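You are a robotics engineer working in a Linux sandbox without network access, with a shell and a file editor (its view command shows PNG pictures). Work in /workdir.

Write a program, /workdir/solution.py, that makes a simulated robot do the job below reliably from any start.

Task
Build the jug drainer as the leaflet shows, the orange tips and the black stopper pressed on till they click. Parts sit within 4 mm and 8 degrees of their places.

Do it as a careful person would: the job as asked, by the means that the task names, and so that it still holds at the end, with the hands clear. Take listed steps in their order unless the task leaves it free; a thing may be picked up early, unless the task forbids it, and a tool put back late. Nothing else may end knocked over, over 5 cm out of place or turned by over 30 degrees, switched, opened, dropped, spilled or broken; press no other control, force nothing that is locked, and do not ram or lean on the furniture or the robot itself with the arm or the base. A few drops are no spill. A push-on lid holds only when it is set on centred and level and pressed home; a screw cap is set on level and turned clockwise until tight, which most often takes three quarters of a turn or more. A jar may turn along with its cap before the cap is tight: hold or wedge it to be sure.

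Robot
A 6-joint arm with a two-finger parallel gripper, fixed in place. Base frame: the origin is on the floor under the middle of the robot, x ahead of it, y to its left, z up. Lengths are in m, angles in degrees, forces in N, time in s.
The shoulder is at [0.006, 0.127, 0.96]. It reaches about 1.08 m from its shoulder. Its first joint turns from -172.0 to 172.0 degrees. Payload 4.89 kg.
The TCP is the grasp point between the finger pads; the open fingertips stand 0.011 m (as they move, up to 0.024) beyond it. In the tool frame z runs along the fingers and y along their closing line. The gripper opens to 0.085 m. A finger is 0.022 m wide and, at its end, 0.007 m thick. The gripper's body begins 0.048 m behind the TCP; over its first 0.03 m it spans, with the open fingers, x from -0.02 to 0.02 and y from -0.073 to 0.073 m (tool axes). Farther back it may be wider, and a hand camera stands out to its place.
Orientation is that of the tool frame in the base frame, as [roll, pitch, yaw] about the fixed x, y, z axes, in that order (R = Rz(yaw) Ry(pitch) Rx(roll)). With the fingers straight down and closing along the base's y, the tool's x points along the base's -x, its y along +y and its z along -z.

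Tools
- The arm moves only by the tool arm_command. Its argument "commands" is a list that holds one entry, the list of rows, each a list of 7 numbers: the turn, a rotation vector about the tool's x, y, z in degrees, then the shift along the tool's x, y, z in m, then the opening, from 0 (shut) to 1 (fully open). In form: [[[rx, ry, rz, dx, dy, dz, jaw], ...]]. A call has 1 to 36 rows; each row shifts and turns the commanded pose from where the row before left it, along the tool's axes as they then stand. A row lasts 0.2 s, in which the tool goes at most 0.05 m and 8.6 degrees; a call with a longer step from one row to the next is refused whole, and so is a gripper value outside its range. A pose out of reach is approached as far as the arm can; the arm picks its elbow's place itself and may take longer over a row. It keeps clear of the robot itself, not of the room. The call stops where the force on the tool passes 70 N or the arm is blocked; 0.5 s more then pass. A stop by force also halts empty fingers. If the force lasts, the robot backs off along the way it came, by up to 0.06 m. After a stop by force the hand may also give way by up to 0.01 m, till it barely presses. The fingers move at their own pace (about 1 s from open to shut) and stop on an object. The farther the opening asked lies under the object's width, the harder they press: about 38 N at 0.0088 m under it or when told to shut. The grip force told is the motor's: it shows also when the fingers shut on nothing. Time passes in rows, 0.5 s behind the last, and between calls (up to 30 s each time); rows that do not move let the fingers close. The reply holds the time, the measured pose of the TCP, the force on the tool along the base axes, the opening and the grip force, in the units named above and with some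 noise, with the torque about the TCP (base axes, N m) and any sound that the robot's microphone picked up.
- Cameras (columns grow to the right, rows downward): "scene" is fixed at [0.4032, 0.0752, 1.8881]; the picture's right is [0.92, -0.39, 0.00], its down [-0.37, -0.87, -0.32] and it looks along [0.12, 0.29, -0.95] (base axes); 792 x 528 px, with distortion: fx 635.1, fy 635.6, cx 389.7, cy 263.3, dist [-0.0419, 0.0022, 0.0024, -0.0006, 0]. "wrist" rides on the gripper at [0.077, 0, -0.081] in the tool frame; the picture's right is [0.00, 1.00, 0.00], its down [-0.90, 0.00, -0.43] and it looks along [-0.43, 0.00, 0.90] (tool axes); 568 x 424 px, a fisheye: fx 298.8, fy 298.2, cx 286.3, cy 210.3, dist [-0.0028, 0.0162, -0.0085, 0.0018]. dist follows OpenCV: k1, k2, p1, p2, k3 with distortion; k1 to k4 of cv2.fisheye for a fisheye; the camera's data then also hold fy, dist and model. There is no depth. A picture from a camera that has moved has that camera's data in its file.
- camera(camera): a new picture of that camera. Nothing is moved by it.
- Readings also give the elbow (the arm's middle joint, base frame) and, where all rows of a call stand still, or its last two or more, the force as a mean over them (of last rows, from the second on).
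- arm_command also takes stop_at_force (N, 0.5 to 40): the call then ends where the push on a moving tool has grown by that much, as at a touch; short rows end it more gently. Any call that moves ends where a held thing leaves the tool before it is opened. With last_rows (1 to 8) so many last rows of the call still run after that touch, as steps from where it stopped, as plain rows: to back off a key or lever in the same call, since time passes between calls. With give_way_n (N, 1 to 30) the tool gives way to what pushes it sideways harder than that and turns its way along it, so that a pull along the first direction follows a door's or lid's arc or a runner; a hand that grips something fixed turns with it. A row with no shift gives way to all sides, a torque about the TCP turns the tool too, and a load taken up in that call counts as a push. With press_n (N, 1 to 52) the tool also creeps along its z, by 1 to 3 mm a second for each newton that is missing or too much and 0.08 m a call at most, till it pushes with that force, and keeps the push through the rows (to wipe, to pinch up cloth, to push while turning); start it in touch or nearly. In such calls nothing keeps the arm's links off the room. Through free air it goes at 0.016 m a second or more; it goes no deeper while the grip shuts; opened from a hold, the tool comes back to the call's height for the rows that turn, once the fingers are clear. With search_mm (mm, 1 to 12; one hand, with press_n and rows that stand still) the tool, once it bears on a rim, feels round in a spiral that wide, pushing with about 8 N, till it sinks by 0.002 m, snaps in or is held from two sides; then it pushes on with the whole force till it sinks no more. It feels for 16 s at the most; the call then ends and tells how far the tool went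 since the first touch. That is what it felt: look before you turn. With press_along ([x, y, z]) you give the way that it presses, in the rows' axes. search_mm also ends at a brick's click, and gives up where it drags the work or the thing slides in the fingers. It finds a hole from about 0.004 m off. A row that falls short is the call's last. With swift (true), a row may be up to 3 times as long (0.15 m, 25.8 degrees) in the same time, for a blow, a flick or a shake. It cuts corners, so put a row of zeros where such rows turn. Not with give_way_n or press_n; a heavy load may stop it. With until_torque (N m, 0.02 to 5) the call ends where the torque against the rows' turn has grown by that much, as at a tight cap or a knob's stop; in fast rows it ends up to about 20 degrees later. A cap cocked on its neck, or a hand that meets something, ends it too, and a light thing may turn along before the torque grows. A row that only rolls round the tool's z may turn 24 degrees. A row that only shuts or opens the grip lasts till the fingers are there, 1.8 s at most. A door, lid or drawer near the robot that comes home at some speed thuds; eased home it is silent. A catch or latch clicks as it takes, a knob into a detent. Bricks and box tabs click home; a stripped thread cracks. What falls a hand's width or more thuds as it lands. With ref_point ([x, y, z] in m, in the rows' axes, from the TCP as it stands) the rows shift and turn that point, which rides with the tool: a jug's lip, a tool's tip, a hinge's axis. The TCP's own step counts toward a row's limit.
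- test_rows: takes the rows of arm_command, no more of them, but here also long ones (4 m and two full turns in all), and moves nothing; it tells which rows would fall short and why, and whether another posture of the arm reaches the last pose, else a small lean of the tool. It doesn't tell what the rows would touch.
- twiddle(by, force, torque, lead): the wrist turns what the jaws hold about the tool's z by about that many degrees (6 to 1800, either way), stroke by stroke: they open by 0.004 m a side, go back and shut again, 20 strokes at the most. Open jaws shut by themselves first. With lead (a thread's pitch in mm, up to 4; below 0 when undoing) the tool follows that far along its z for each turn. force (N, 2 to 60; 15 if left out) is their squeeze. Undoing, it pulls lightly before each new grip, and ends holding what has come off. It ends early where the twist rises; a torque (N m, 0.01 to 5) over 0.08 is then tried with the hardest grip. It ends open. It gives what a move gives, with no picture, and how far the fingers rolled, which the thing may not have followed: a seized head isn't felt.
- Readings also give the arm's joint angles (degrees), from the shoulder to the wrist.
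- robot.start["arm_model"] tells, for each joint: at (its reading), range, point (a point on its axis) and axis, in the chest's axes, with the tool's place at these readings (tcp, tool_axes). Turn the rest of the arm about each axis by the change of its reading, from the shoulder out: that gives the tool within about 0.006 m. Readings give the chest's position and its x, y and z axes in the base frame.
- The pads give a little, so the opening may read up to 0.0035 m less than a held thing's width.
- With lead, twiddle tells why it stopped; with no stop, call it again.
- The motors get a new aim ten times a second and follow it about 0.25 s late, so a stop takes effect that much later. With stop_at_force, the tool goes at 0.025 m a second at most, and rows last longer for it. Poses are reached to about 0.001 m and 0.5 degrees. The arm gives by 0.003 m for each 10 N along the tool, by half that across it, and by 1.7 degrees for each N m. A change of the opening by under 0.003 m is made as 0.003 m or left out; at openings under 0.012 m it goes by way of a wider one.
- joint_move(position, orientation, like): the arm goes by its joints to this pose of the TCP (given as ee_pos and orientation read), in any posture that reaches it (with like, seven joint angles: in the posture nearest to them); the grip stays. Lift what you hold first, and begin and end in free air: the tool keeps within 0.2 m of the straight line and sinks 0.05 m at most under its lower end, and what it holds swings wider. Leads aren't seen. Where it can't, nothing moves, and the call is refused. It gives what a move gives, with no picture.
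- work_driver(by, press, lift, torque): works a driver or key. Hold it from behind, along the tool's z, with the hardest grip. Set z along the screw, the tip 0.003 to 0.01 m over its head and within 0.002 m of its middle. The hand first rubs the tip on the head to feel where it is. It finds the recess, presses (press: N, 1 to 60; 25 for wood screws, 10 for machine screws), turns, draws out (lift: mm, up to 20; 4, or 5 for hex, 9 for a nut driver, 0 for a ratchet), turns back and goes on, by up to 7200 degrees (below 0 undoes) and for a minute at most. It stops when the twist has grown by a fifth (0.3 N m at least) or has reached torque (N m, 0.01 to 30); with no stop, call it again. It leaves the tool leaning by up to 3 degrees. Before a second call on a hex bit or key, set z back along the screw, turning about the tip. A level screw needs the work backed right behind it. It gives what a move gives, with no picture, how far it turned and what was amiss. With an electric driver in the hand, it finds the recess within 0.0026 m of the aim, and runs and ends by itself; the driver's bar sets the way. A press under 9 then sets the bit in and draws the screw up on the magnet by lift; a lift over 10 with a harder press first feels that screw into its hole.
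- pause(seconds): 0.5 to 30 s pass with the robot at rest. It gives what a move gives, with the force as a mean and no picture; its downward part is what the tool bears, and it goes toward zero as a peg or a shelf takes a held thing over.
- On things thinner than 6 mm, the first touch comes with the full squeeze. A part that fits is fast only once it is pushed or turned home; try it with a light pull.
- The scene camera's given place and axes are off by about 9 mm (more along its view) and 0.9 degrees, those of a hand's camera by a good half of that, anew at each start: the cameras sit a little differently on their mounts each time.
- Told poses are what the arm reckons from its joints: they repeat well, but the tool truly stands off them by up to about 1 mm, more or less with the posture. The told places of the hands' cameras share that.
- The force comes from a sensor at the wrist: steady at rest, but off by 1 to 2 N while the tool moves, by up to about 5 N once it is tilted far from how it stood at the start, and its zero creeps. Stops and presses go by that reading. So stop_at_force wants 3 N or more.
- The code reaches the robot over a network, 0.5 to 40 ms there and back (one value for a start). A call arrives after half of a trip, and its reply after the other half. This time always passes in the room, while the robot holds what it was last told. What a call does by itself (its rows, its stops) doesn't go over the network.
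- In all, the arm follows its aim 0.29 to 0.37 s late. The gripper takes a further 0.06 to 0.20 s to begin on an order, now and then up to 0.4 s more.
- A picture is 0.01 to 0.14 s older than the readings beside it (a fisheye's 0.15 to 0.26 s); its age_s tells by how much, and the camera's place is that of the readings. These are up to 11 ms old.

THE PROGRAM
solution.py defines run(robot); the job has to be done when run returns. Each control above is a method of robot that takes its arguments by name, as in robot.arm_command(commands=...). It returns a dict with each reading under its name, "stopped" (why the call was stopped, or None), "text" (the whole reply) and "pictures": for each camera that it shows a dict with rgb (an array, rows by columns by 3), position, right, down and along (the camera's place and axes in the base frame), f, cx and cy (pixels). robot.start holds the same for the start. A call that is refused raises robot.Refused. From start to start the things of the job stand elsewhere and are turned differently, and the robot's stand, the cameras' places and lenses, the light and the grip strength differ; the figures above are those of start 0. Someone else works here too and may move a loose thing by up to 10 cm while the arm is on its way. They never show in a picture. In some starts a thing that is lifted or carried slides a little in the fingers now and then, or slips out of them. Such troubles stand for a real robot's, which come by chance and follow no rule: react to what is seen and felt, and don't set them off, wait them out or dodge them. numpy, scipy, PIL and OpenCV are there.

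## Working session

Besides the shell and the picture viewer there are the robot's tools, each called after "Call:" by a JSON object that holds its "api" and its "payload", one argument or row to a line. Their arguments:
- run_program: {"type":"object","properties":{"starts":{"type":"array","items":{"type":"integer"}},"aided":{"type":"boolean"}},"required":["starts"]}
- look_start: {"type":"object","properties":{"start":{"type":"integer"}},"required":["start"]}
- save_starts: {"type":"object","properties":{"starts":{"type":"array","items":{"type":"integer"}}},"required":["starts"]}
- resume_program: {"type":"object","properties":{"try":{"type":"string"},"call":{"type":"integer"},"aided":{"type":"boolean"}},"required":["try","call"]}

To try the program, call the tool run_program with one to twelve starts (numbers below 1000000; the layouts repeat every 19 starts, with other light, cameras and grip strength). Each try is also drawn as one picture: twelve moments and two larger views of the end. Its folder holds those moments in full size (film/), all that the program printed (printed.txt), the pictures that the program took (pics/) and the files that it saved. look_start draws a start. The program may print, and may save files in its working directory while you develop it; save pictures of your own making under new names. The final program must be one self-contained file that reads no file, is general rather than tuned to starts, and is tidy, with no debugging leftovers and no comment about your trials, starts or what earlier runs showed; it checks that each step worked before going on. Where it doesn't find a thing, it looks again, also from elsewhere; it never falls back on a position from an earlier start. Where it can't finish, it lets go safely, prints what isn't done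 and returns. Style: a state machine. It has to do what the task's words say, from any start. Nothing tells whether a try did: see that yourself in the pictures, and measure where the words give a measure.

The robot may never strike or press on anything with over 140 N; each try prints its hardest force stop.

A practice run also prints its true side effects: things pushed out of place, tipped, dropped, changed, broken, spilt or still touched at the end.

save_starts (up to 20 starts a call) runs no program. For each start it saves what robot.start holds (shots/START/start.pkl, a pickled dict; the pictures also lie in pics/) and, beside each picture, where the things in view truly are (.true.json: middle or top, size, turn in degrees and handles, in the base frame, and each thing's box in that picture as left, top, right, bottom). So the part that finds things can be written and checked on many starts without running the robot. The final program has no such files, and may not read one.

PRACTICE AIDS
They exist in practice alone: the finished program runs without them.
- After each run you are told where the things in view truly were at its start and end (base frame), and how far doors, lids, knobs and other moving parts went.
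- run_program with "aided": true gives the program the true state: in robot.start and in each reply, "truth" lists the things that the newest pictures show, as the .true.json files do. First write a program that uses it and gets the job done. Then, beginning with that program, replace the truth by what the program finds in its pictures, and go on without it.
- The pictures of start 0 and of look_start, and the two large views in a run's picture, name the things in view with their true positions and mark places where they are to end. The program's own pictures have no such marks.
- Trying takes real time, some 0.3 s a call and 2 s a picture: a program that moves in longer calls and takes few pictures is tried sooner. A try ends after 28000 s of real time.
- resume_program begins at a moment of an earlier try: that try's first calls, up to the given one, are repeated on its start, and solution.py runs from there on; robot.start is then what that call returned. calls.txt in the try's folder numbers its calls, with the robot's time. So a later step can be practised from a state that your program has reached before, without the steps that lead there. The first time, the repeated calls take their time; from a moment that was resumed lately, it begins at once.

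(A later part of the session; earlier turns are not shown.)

View /workdir/view/a.png

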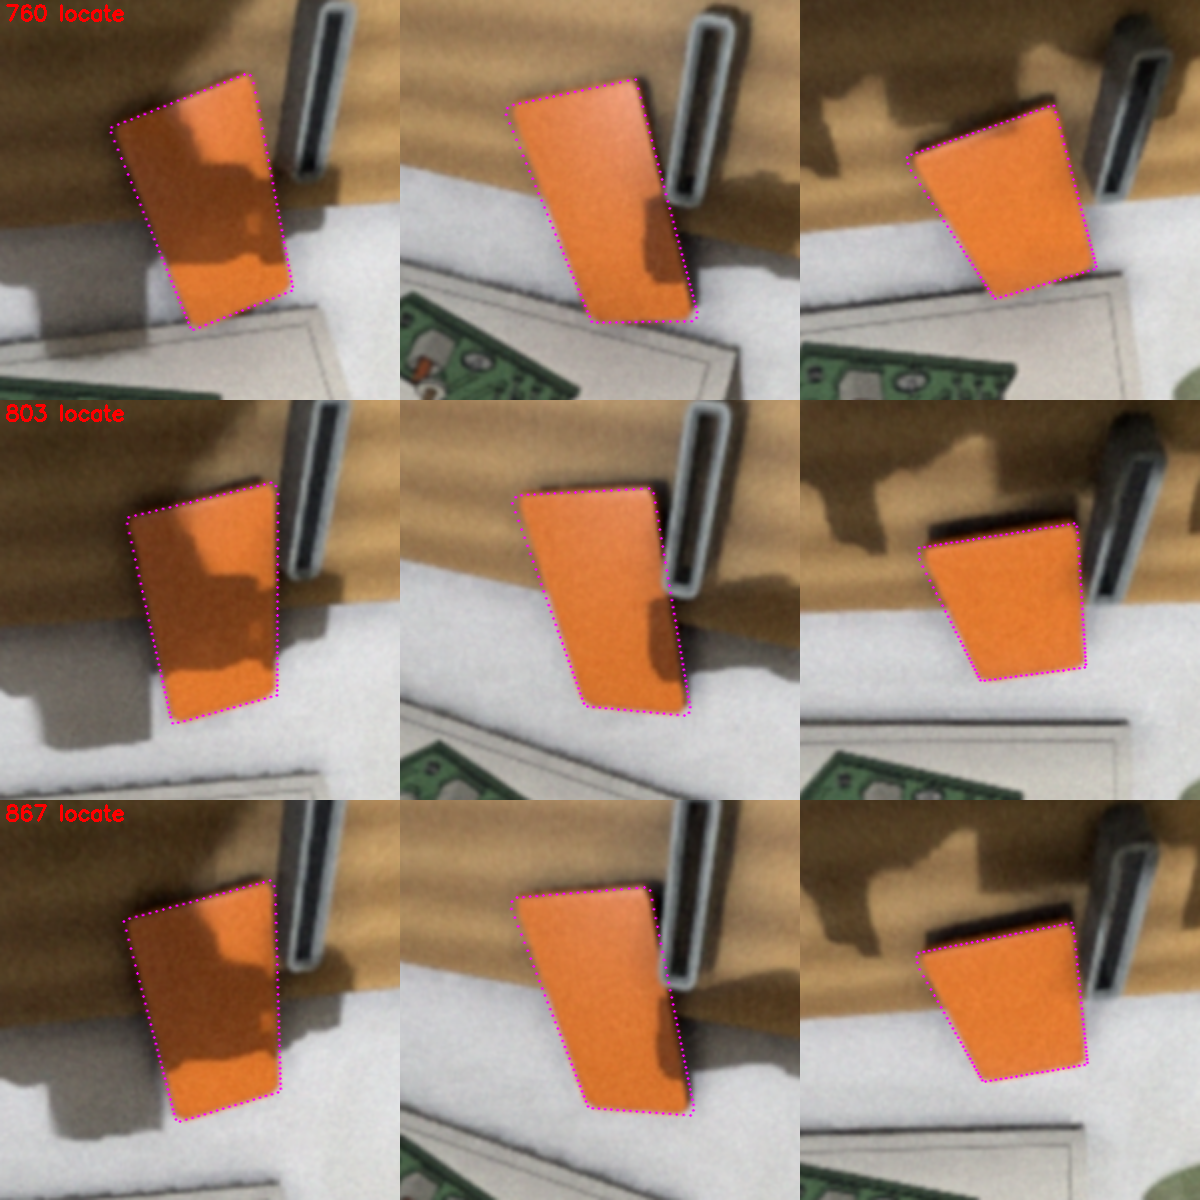

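```bash
cd /workdir; wc -l src/*.py; cat src/f_job.py
```

```text
   99 src/a_head.py
  263 src/b_parts.py
  431 src/c_vision.py
  256 src/d_plan.py
  126 src/e_hand.py
  601 src/f_job.py
 1776 total
# ---------------------------------------------------------------- the job

@dataclass(eq=False)
class Part:
    """One of the kit's parts: its pose if that is known, the place that it was first taken from,
    the place where it went missing, and the number of its seat once it is built in."""
    kind: Kind
    pose: np.ndarray = None
    source: np.ndarray = None
    lost_at: np.ndarray = None
    seat: int = None

    @property
    def middle(self):
        return apply(self.pose, self.kind.middle)

    @property
    def tilt(self):
        tilt = angle_between(self.pose[:3, 2], Z)
        return min(tilt, 180 - tilt) if self.kind.reversible else tilt


class Builder:
    """The state machine. Each state is a method that returns the next one, or None at the end.

    find_base > calibrate > survey > choose > locate > pick > carry > align > insert > verify > choose ...
    A part that is not where it was leads to seek. One that cannot go straight to its seat passes through
    set_down or shove and is located anew; one that has not clicked passes through press_home. A slip leads
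    to recover, a blocked arm to back_off. After rough going, and when no step is left, inspect looks the
    drainer over; give_up ends a job that cannot be finished.
    """
    MOST_ATTEMPTS = 22
    MOST_REPAIRS = 6
    USUAL_TABLE_HEIGHT = 710
    HOPS = (2, 0), (-2, 0), (0, 3), (0, -3), (4.5, 0), (-4.5, 0)

    def __init__(self, robot):
        self.robot = robot
        self.hand = Hand(robot)
        self.home = self.hand.pose
        self.parts = [Part(kind) for kind in LEAFLET_ORDER for _ in kind.seats]
        self.base = self.kit = self.first_pictures = None
        self.kind = self.seat = self.part = self.plan = None
        self.boards, self.jigs, self.empty_places, self.misses, self.shunned = [], [], [], [], []
        self.attempts = self.insertions = self.blocks = self.surveys = self.repairs = 0

    def run(self):
        state = self.find_base
        while state:
            try:
                state = state()
            except Slipped:
                state = self.recover
            except (Blocked, self.robot.Refused):
                state = self.back_off

    # ------------------------------------------------------------ what is known

    def known(self, without=None):
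        return [part for part in self.parts if part.pose is not None and part is not without]

    def known_pieces(self, without=None):
        for part in self.known(without):
            pose = part.pose if part.seat is None else self.seat_pose(part.kind, part.seat)
            for piece in part.kind.pieces:
                if piece.facing is None:
                    yield apply(pose, piece.corners), piece.material

    def terrain(self, without=None):
        obstacles = self.jigs + [corners for corners, _ in self.known_pieces(without)]
        return Terrain(self.kit, self.boards, self.base, obstacles)

    def open_steps(self):
        built = {(part.kind, part.seat) for part in self.parts}
        return [(kind, seat) for kind in LEAFLET_ORDER for seat in range(len(kind.seats)) if (kind, seat) not in built]

    def seat_pose(self, kind, seat):
        return self.base @ shift(kind.seats[seat])

    def open_seats_near(self, point, radius):
        return [seat for kind, seat in self.open_steps()
                if kind is self.kind and distance(origin(self.seat_pose(kind, seat))[:2], point[:2]) < radius]

    def credit(self, part, score, pose):
        """The score of a sighting of the part, less what speaks against it: that another part or a jig is there,
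        that the place has proved empty or the fingers have missed there, or that it looked the same before
        the part was taken from elsewhere."""
        kind, middle = part.kind, apply(pose, part.kind.middle)
        taken = [(other.middle, max(18, 0.6 * kind.radius) if other.kind is kind and other.seat is None else 12)
                 for other in self.known(without=part)]
        taken += [(jig.mean(0), 14) for jig in self.jigs] + [(place, 8) for place in self.empty_places]
        if any(distance(middle, place) < radius for place, radius in taken):
            return 0
        score -= min(0.12 * sum(distance(middle, place) < 15 for place in self.misses), 0.3)
        if part.source is None or distance(middle, part.source) < kind.radius:
            return score
        return score - 1.5 * max(match(kind, pose[None], self.first_pictures, 2.5)[0] - 0.35, 0)

    def best_sighting(self, part, sightings, pictures, leniency=1.0, play=1.0):
        """Of (score, pose) pairs, the pose that is most surely this part's, or None."""
        kind, least = part.kind, leniency * part.kind.least_score
        credited = [(self.credit(part, score, pose), pose) for score, pose in sightings if score > 0.8 * least]
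        terrain, rated = self.terrain(without=part), []
        for score, pose in sorted(credited, key=lambda pair: -pair[0])[:40]:
            if score > 0.8 * least:
                near = squarest(pictures, apply(pose, kind.middle))
                pose = fit(kind, pose, near, freedoms(kind, 1.7, play))
                score += scrutiny(kind, pose, near) - oddness(kind, pose, terrain, part.source is None)
                rated.append((score, pose))
        score, pose = best(rated)
        return pose if score > 0.9 * least else None

    def spots_near(self, point, radius):
        offsets = grid(*[np.arange(-radius, radius + 1, 3)] * 2)
        return self.terrain().spots(apply(inverse(self.kit), point)[:2] + offsets[distance(offsets, 0) <= radius])

    # ------------------------------------------------------------ looking

    def look_at(self, target, reach, heading=0, lean=0, side=0):
        """Takes a picture of a point from about this distance and direction, as near as the arm can get."""
        terrain = self.terrain()
        changes = grid([0, -30, 30], [0, -12, 12, 24, 36], [0, -10, 10, -20, 20], [1, 1.15, 1.35, 1.6, 2])
        turns = (turn(Z, bearing(self.kit[:3, 1]) + heading + changes[:, 0]) @ turn(Y, 180)
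                 @ turn(X, side + changes[:, 2]) @ turn(Y, -lean - changes[:, 1]))
        poses = shift(target) @ turns @ shift(-CAMERA - reach * changes[:, 3:] * unit(np.array([-0.2, 0, 1])))
        cost = (abs(changes[:, :3]) / (40, 20, 15)).sum(1) + 4 * np.log(changes[:, 3]) + strain(poses, 40)
        cost += np.maximum(30 - terrain.headroom(poses, FULL_OPENING), 0) / 2
        try:
            self.hand.travel(poses[cost.argmin()], terrain, margin=25)
        except Blocked:
            if self.hand.stopped:
                raise
        self.hand.open(FULL_OPENING)
        return self.hand.look()

    def look_closely(self, part):
        """Two pictures of a part from left and right; of a lying one also a third, of its nearer end."""
        reach = 170 + part.kind.radius
        pictures = [self.look_at(part.middle, reach, lean=15, side=side) for side in (-18, 18)]
        if 45 < part.tilt < 150:
            along, across = unit((inverse(self.kit) @ part.pose)[:2, 2]) * 45
            pictures.append(self.look_at(part.middle, reach, lean=abs(across) - 8, side=np.sign(across) * along))
        return pictures

    def discount_known(self, pictures):
        for corners, material in self.known_pieces():
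            for picture in pictures:
                picture.discount(corners, material)

    def rise_clear(self):
        self.hand.rise(max(origin(self.kit)[2] + 220 - origin(self.hand.aim)[2], 0))

    def adopt_base(self, pose):
        self.base = level(pose)
        away = self.base[:3, 1] @ (origin(self.base) - SHOULDER) > 0
        self.kit = self.base if away else self.base @ turn(Z, 180)

    # ------------------------------------------------------------ states: finding the kit

    def find_base(self):
        hand = self.hand
        spots = grid(np.arange(-300, 1000, 16), np.arange(-1000, 1000, 16), [self.USUAL_TABLE_HEIGHT])
        spots = spots[abs(distance(spots[:, :2], 0) - 700) < 350]
        for swing in (0, 35, -35, 70, -70):
            hand.move(shift(100 * Z) @ turn(Z, swing) @ self.home)
            guesses = [(*best(search(TRAY, [picture], spots, [0], step=16)), origin(picture.camera))
                       for picture in (hand.look("scene"), hand.look())]
            for score, pose, eye in sorted(guesses, key=lambda guess: -guess[0]):
                if score < TRAY.least_score:
                    break
                ray = origin(pose) - eye
                self.adopt_base(shift(ray / ray[2] * (self.USUAL_TABLE_HEIGHT - origin(pose)[2])) @ pose)
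                pictures = [self.look_at(origin(self.base), 430, side=side) for side in (-15, 15)]
                near = origin(self.base) + grid(*[np.arange(-100, 101, 10)] * 2, np.arange(-60, 61, 20))
                score, pose = best(search(TRAY, pictures, near, [0], step=8))
                if score > TRAY.least_score + 0.2:
                    self.adopt_base(pose)
                    hand.white = np.mean([picture.white for picture in pictures], 0)
                    return self.calibrate
        return self.give_up

    def calibrate(self):
        """Measures the camera's mount and the base, from four sides and from points along it."""
        for reach, least in ((260, 0.52), (300, 0.46), (235, 0.38)):
            pictures = [self.look_at(apply(self.kit, (0, -10, FLOOR)), reach, *direction)
                        for direction in ((0, -25, 0), (80, -15, 15), (0, 10, 0), (-80, -15, -15))]
            pictures += [self.look_at(apply(self.kit, (x, -35, 0)), reach + 70) for x in (220, 110, -110, -220)]
            score, (base, mount) = best(fit_base_and_mount(shift(rise * Z) @ self.base, pictures, reaches)
                                        for rise in (0, 7, -7) for reaches in ((16, 12, 8, 6, 4), (8, 6, 4)))
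            if score > least:
                self.hand.mount = mount
                self.adopt_base(base)
                return self.survey
        return self.give_up

    def survey(self):
        """Scans the table for the boards and for the parts whose places are not known.
        Before the first step these all stand upright, and it scans anew from elsewhere while one is missing."""
        fresh = self.kind is None
        lean, stagger = ((0, 0), (-15, 60), (12, -40))[self.surveys % 3]
        self.rise_clear()
        pictures = [self.look_at(apply(self.kit, (x + stagger, -35, 0)), 330, lean=lean) for x in range(-480, 600, 118)]
        if self.surveys == 0:
            self.first_pictures, self.boards = deepcopy(pictures), find_boards(self.kit, pictures)
        self.surveys += 1
        depths = np.arange(-210, 160, 3) if fresh else np.arange(-165, 250, 3)
        spots = self.terrain().spots(grid(np.arange(-660, 780, 3), depths))
        leniency, play = (0.8, 0.15) if fresh else (1, 1)
        for kind in LEAFLET_ORDER if fresh else [self.kind]:
            missing = [part for part in self.parts if part.kind is kind and part.pose is None]
            self.discount_known(pictures)
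            sightings = search(kind, pictures, spots, [0] if fresh else kind.rests, play=play) if missing else []
            for part in missing:
                part.pose = self.best_sighting(part, sightings, pictures, leniency, play)
                if fresh and kind.jig and part.pose is not None:
                    foot = level(part.pose)
                    foot[2, 3] = origin(self.kit)[2] + BOARD_HEIGHT
                    self.jigs += [apply(foot, corners) for corners in kind.jig]
        self.empty_places = []
        if len(self.known()) < len(self.parts):
            self.misses = []
        return self.survey if fresh and len(self.known()) < len(self.parts) and self.surveys < 3 else self.choose

    # ------------------------------------------------------------ states: building in one part

    def choose(self):
        """Takes up the leaflet's next step, with the nearest loose part of its kind."""
        steps = self.open_steps()
        if not steps:
            return self.inspect
        if steps[0] != (self.kind, self.seat):
            self.kind, self.seat = steps[0]
            self.attempts, self.blocks, self.part = 0, 0, None
            self.empty_places, self.misses, self.shunned = [], [], []
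        self.attempts += 1
        if self.attempts > self.MOST_ATTEMPTS:
            return self.give_up
        loose = [part for part in self.known() if part.kind is self.kind and part.seat is None]
        if not loose:
            self.attempts += 3
            missing = [part for part in self.parts if part.kind is self.kind and part.pose is None]
            self.part = next((part for part in missing if part.lost_at is not None), None)
            return self.seek if self.part else self.survey
        if self.part not in loose:
            self.part = min(loose, key=lambda part: distance(part.middle, origin(self.seat_pose(self.kind, self.seat))))
        return self.locate

    def locate(self):
        """Measures the part from close by, and finds which way up it is."""
        part, kind = self.part, self.kind
        pictures = self.look_closely(part)
        for seat in self.open_seats_near(part.middle, 12):
            if self.sits(part, seat, pictures):
                self.seat = seat
                return self.press_home if kind.clicks else self.verify
        spots = self.spots_near(part.middle, 12)
        spots = np.vstack([spots, spots * (1, 1, 0) + apply(part.pose, kind.corners)[:, 2].min() * Z])
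        sightings = [self.best_sighting(part, search(kind, pictures, spots, [tilt]), pictures, 0.8)
                     for tilt in kind.rests]
        guesses = [pose for pose in (part.pose, *sightings) if pose is not None]
        terrain = self.terrain(without=part)
        pose = refine(kind, guesses, pictures, terrain, part.source is None)
        score = match(kind, pose[None], pictures, 1.5)[0]
        score += scrutiny(kind, pose, pictures) - oddness(kind, pose, terrain)
        if self.credit(part, score, pose) < 0.72 * kind.least_score:
            self.empty_places.append(part.middle)
            return self.seek
        part.pose = pose
        for seat in self.open_seats_near(part.middle, 5) if kind.clicks else []:
            if abs(part.middle - apply(self.seat_pose(kind, seat), kind.middle))[2] < 12:
                self.seat = seat
                return self.press_home
        return self.pick

    def seek(self):
        """Looks for the part round about its last place: in the seats, lying flat, and then leaning."""
        part, kind = self.part, self.kind
        if part.pose is None:
            place, heading = part.lost_at, 50 * (-1) ** self.surveys
        else:
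            place, heading = part.middle * (1, 1, 0) + origin(self.kit) * Z, 0
        part.pose, part.lost_at = None, place if part.lost_at is None else part.lost_at
< truncated lines 291-316 >
...ng = (terrain.above(terrain.heights, around) < 0).sum(1)
        place = points[(crowding + distance(points, origin(self.kit)) / 100).argmin()]
        return shift(place) @ turn(Z, np.arange(0, 360, 30))

    def make_plan(self, part, terrain, shunned, tight=False):
        """A plan that builds the part in, or that stands it upright in the open."""
        kind, plans = self.kind, []
        if kind.jig or part.tilt < 45:
            ends = alike(kind, shift(kind.let_go * Z) @ self.seat_pose(kind, self.seat))
            plans.append(plan_move(kind, part.pose, ends, 0, terrain, shunned, final=True, tight=tight))
        if not kind.jig and not (part.tilt < 45 and plans[0] and plans[0].cost < 3):
            places = self.free_places(terrain)
            ends = np.concatenate([places @ attitudes(kind, tilt, np.inf)[0] for tilt in (0, *kind.topples_upright)])
            plans.append(plan_move(kind, part.pose, ends, 5 if part.tilt < 45 else 3, terrain, shunned, tight=tight))
        return cheapest(plans)

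    def make_thorough_plan(self, part, terrain, shunned):
        """Also weighs tight grips, and first laying the part in the open, where it can be taken better."""
        kind, plans = self.kind, [self.make_plan(part, terrain, shunned)]
        if plans[0] and plans[0].cost < 6.5:
            return plans[0]
        plans.append(self.make_plan(part, terrain, shunned, tight=True))
        places = self.free_places(terrain)
        lying = min(kind.rests, key=lambda tilt: abs(tilt - 90))
        if abs(lying - 90) < 5:
            ends = places[::2] @ attitudes(kind, lying, np.inf)[0]
            sequels = [self.make_plan(Part(kind, end), terrain, []) for end in ends]
            penalties = np.array([1.5 + sequel.cost if sequel else np.inf for sequel in sequels])
            plans.append(plan_move(kind, part.pose, ends, penalties, terrain, shunned, tight=True))
        if distance(part.middle, origin(places[0])) > 70:
            bottom = part.middle * (1, 1, 0) + apply(part.pose, kind.corners)[:, 2].min() * Z
            ends = places @ shift(-bottom) @ part.pose
            plans.append(plan_move(kind, part.pose, ends, 10, terrain, shunned, tight=True))
            if cheapest(plans) is None:
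                return plan_move(kind, part.pose, ends[::2], 12, terrain, shunned, tight=True, askew=True)
        return cheapest(plans)

    def pick(self):
        hand, part, kind = self.hand, self.part, self.kind
        self.plan = plan = self.make_thorough_plan(part, self.terrain(without=part), self.shunned)
        if plan is None or plan.cost > 18 and self.plan_to_shove():
            return self.shove
        self.shunned.append(plan.start @ plan.grip)
        hand.travel(shift(55 * Z) @ plan.start @ plan.grip, self.terrain(), margin=25)
        self.misses.append(part.middle)
        picture = hand.look()
        pose = fit(kind, plan.start, [picture], [1.5, 1.5, 0.2, 0.3, 0.3, 0.5], (4, 3, 2))
        if match(kind, pose[None], [picture], 1.5, shown=0.3)[0] < 0.6 * kind.least_score:
            return self.choose
        tool = pose @ plan.grip
        hand.open(plan.opening)
        hand.move(shift(52 * Z) @ tool)
        flat = np.ptp(apply(pose, kind.corners)[:, 2]) < 16
        if hand.move(shift(-9 * flat * Z) @ tool, 3, touch=5):
            if origin(hand.pose)[2] > origin(tool)[2] + 4:
                hand.rise(45, 10)
                return self.inspect
            hand.rise(0.5 - (fingertip(plan.width) - fingertip(hand.gap)) * tool[2, 2])
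        elif flat:
            hand.move(shift(-2 * Z) @ tool, 3)
        if not hand.take(plan.width):
            self.release()
            return self.inspect
        self.shunned.pop()
        self.misses = []
        self.insertions = 0
        part.source, part.lost_at = part.middle if part.source is None else part.source, None
        plan.grip = shift((origin(hand.pose) - origin(tool))[2] * pose[2, :3]) @ plan.grip
        hand.rise(20, 10)
        return self.carry if plan.final else self.set_down

    def carry_to(self, pose):
        load = apply(inverse(self.plan.grip), self.kind.surface)
        margin = 22 + 25 * min(self.blocks, 3)
        self.hand.travel(pose @ self.plan.grip, self.terrain(without=self.part), load, margin)

    def carry(self):
        self.carry_to(shift((self.kind.entry - self.kind.let_go + 20) * Z) @ self.plan.end)
        return self.align

    def measure_grip(self, picture):
        """The part's pose in the fingers. It may have slid down, unless a touch has told its height, or swung."""
        hand, kind = self.hand, self.kind
        pivot = frame(apply(hand.pose, 10 * Z), np.c_[hand.across, np.cross(Z, hand.across), Z])
        slides = [0] if self.insertions else np.arange(-18, 2, 1.5)
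        rolls = np.arange(-9, 9.1, 1.5) if kind.wobbles else [0]
        slips = grid([-2, 0, 2], [0], slides, rolls, np.arange(-15, 15.1, 0.5), [0])
        doubts = (abs(slips) / (40, 1, 200, 60, 150, 1)).sum(1) * (5 if kind.clicks else 1)
        poses = pivot @ nudge(slips) @ inverse(pivot) @ hand.pose @ inverse(self.plan.grip)
        scores = match(kind, poses, [picture], 1.5, shown=0.15) - doubts
        rated, twist = [], 3 if kind.wobbles and (self.part.tilt > 20 or self.insertions) else 0.1
        for number in [*peaks(kind, poses, scores, 1.2, 20), doubts.argmin()]:
            pose = fit(kind, poses[number], [picture], [0.3, 0.1, 0.5, 0.5, 1.1, twist], (2, 2, 2), pivot)
            rated.append((scores[number] + 2 * (agreement(kind, pose, [picture]) - doubts[number]), pose))
        return best(rated)[1]

    def align(self):
        """Measures the base and how the part sits in the fingers, and brings the part over its seat."""
        hand, kind, plan = self.hand, self.kind, self.plan
        for _ in range(3):
            picture = hand.look()
            base = settle_base(self.base, [picture])
            plan.end, self.base = base @ inverse(self.base) @ plan.end, base
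            pose = self.measure_grip(picture)
            plan.slide += origin(hand.pose @ inverse(plan.grip))[2] - origin(pose)[2]
            plan.grip = inverse(pose) @ hand.pose
            goal = shift((kind.entry - kind.let_go + 9) * Z) @ plan.end
            miss = distance(apply(pose, kind.corners)[:, :2], apply(goal, kind.corners)[:, :2]).max()
            hand.move(goal @ plan.grip, 10)
            if miss < 2:
                break
        return self.insert

    def insert(self):
        """Lowers the part till it touches, feels for its seat if need be, and lets go only once it is in."""
        hand, kind, plan = self.hand, self.kind, self.plan
        goal, rim = plan.end @ plan.grip, kind.entry - kind.let_go
        engaged = rim - 1.7 if kind.clicks else min(0.55 * rim, 22)

        def height():
            return origin(hand.pose)[2] - origin(goal)[2]

        def is_in():
            return hand.clicked or height() < 4 or height() + plan.slide < engaged

        def lower(aim):
            return hand.move(shift(-(plan.slide + 6) * Z) @ aim, 2.5, touch=5)

        touched = lower(goal)
        touch = height()
        for step, twist in self.HOPS if kind.jig and self.insertions == 1 else ():
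            if touched and not is_in():
                aim = shift(step * hand.across) @ plan.end @ turn(Z, twist) @ plan.grip
                hand.rise(4)
                hand.move(shift((touch + 3) * Z) @ aim)
                touched = lower(aim)
        if touched and not is_in() and (self.insertions == 2 or not kind.jig):
            hand.press(10, search_mm=4)
        if (touched or kind.let_go) and is_in():
            if not kind.let_go and not hand.clicked:
                hand.press(30 if kind.clicks else 8)
            self.part.pose = self.seat_pose(kind, self.seat)
            self.release()
            return self.press_home if kind.clicks and not hand.clicked else self.verify
        slid = max(touch - rim, -plan.slide)
        plan.grip, plan.slide = shift(slid * plan.end[2, :3]) @ plan.grip, plan.slide + slid
        hand.rise(rim + slid + 9 - height(), 8)
        self.insertions += 1
        if self.insertions < 3:
            return self.align
        plan.end, plan.final = plan.start, False
        return self.set_down

    def release(self):
        self.hand.open(self.plan.opening)
        self.hand.aim = self.hand.pose
        self.hand.rise(50)

    def press_home(self):
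        """Presses the part on from above with the shut fingers, and feels how high it then stands."""
        hand, part = self.hand, self.part
        top = apply(self.seat_pose(self.kind, self.seat), 2 * self.kind.middle)
        tools = shift(top + fingertip(0) * Z) @ turn(Z, np.arange(0, 360, 30)) @ turn(Y, 180)
        tool = tools[self.terrain(without=part).cost(tools, 0, 0).argmin()]
        hand.travel(shift(30 * Z) @ tool, self.terrain(), margin=20)
        hand.open(0)
        hand.clicked = False
        touched = hand.move(shift(-4 * Z) @ tool, 2, touch=5)
        if touched:
            hand.press(38)
        height = origin(hand.pose)[2] - origin(tool)[2]
        hand.rise(40)
        if hand.clicked or touched and height < 2:
            part.seat = self.seat
            return self.choose
        self.empty_places.append(part.middle)
        return self.seek

    def sits(self, part, seat, pictures):
        """Measures a part near a seat, and tells whether it sits in it."""
        kind, wanted = part.kind, self.seat_pose(part.kind, seat)
        heights = np.arange(0, min(kind.entry, 15) + 1, 3)
        starts, fits = shift(heights[:, None] * Z) @ wanted, []
        for spread, tries, bonus in (([0.5, 0.5, 1, 2.5, 2.5, 1], 80, 0.2), ([2, 2, 2, 7, 7, 6], 400, 0)):
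            poses, scores = climb(kind.crown, starts, pictures, spread, [2.5, 2, 1.5, 1.5], starts, tries)
            pose = poses[(scores - heights / 300).argmax()]
            pose = fit(kind.crown, pose, pictures, [0.3, 0.3, 1, 1, 1, 1], pivot=shift(origin(pose)))
            fits.append((likeness(kind.crown, pose, pictures) + bonus, pose))
        score, pose = best(fits)
        if score < 1.15:
            return False
        part.pose = pose @ kind.flip if kind.fits_upside_down and is_upside_down(kind, pose, pictures) else pose
        foot = min(kind.entry, kind.middle[2]) * Z
        offset = apply(part.pose, foot) - apply(wanted, foot)
        return distance(np.maximum(offset, (-99, -99, 0)), 0) < 4 and part.tilt < 6 + 120 / kind.radius

    def verify(self):
        if self.sits(self.part, self.seat, self.look_closely(self.part)):
            self.part.seat = self.seat
        return self.choose if self.attempts == 1 and self.part.seat is not None else self.inspect

    # ------------------------------------------------------------ states: trouble and the end

    def set_down(self):
        self.carry_to(shift(30 * Z) @ self.plan.end)
        self.hand.move(shift(-4 * Z) @ self.plan.end @ self.plan.grip, 2, touch=4)
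        self.part.pose = self.plan.end
        self.release()
        return self.inspect if self.insertions or self.blocks else self.choose

    def plan_to_shove(self):
        return plan_shove(self.kind, self.part.pose, self.terrain(without=self.part), self.terrain(), self.shunned)

    def shove(self):
        """Shoves a part that the fingers cannot get round to where they can."""
        hand, part, plan = self.hand, self.part, self.plan_to_shove()
        if plan is None:
            self.attempts += 2
            self.empty_places.append(part.middle)
            return self.seek
        tool, way = plan
        self.shunned.append(tool)
        hand.open(0)
        hand.travel(shift(30 * Z) @ tool, self.terrain(), margin=25)
        if hand.move(shift(-5 * Z) @ tool, 3, touch=4):
            hand.rise(1)
        start = origin(hand.aim)
        hand.move(shift(way) @ hand.aim, 5, touch=6)
        gone = (origin(hand.aim) - start) * (1, 1, 0)
        part.source = part.middle if part.source is None else part.source
        part.pose = shift(gone - unit(gone) * min(12, distance(gone, 0))) @ part.pose
        hand.move(shift(50 * Z - 6 * unit(way)) @ hand.aim, 15)
        return self.inspect

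    def recover(self):
        """A part has slipped out: lets it come to rest, and looks for it where it fell."""
        self.part.pose = self.hand.pose @ inverse(self.plan.grip)
        self.hand.open(self.plan.opening)
        self.robot.pause(seconds=2)
        self.hand.rise(50)
        return self.seek

    def back_off(self):
        """Draws a blocked arm up from things, or, high over them, toward the middle of its reach."""
        hand = self.hand
        self.attempts += 1
        self.blocks += bool(hand.stopped)
        if self.attempts > self.MOST_ATTEMPTS or self.kit is None:
            return self.give_up
        outward = (origin(hand.pose) - SHOULDER) * (1, 1, 0)
        if origin(hand.pose)[2] > origin(self.kit)[2] + 210:
            hand.move(shift(np.clip(550 - distance(outward, 0), -60, 60) * unit(outward) + 25 * Z) @ hand.aim, 10)
        else:
            hand.rise(45, 10)
        if hand.held_width:
            return self.carry if self.plan.final else self.set_down
        return self.inspect if self.surveys else self.find_base

    def inspect(self):
        """Looks over the base and what is built, with the hand clear; what is out of place is taken up again."""
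        self.rise_clear()
        pictures = [self.look_at(apply(self.kit, (x, -10, 60)), 290, lean=lean, side=side)
                    for x, lean, side in ((-90, 15, 15), (0, -10, 0), (90, 15, -15))]
        self.base = follow_base(self.base, pictures)
        capped = [part.seat for part in self.parts if part.kind is TIP]
        for part in self.parts:
            if part.seat is None or part.kind.clicks or part.kind is POST and part.seat in capped:
                continue
            part.pose = self.seat_pose(part.kind, part.seat)
            if self.sits(replace(part), part.seat, pictures):
                continue
            if not self.sits(part, part.seat, self.look_closely(part)):
                part.seat = None
                self.repairs += 1
        if not self.open_steps():
            print("The jug drainer is built.")
            return None
        return self.give_up if self.repairs > self.MOST_REPAIRS else self.choose

    def give_up(self):
        """Puts back what is in the hand, draws the hand away and tells what is left to do."""
        try:
            if self.hand.held_width:
                self.plan.end = self.plan.start
                self.set_down()
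            if self.kit is not None:
                self.rise_clear()
        except (Slipped, Blocked, self.robot.Refused):
            self.hand.open(FULL_OPENING)
        print("Not done:", ", ".join(f"{kind.name} {seat + 1}" for kind, seat in self.open_steps()))


def run(robot):
    Builder(robot).run()
```

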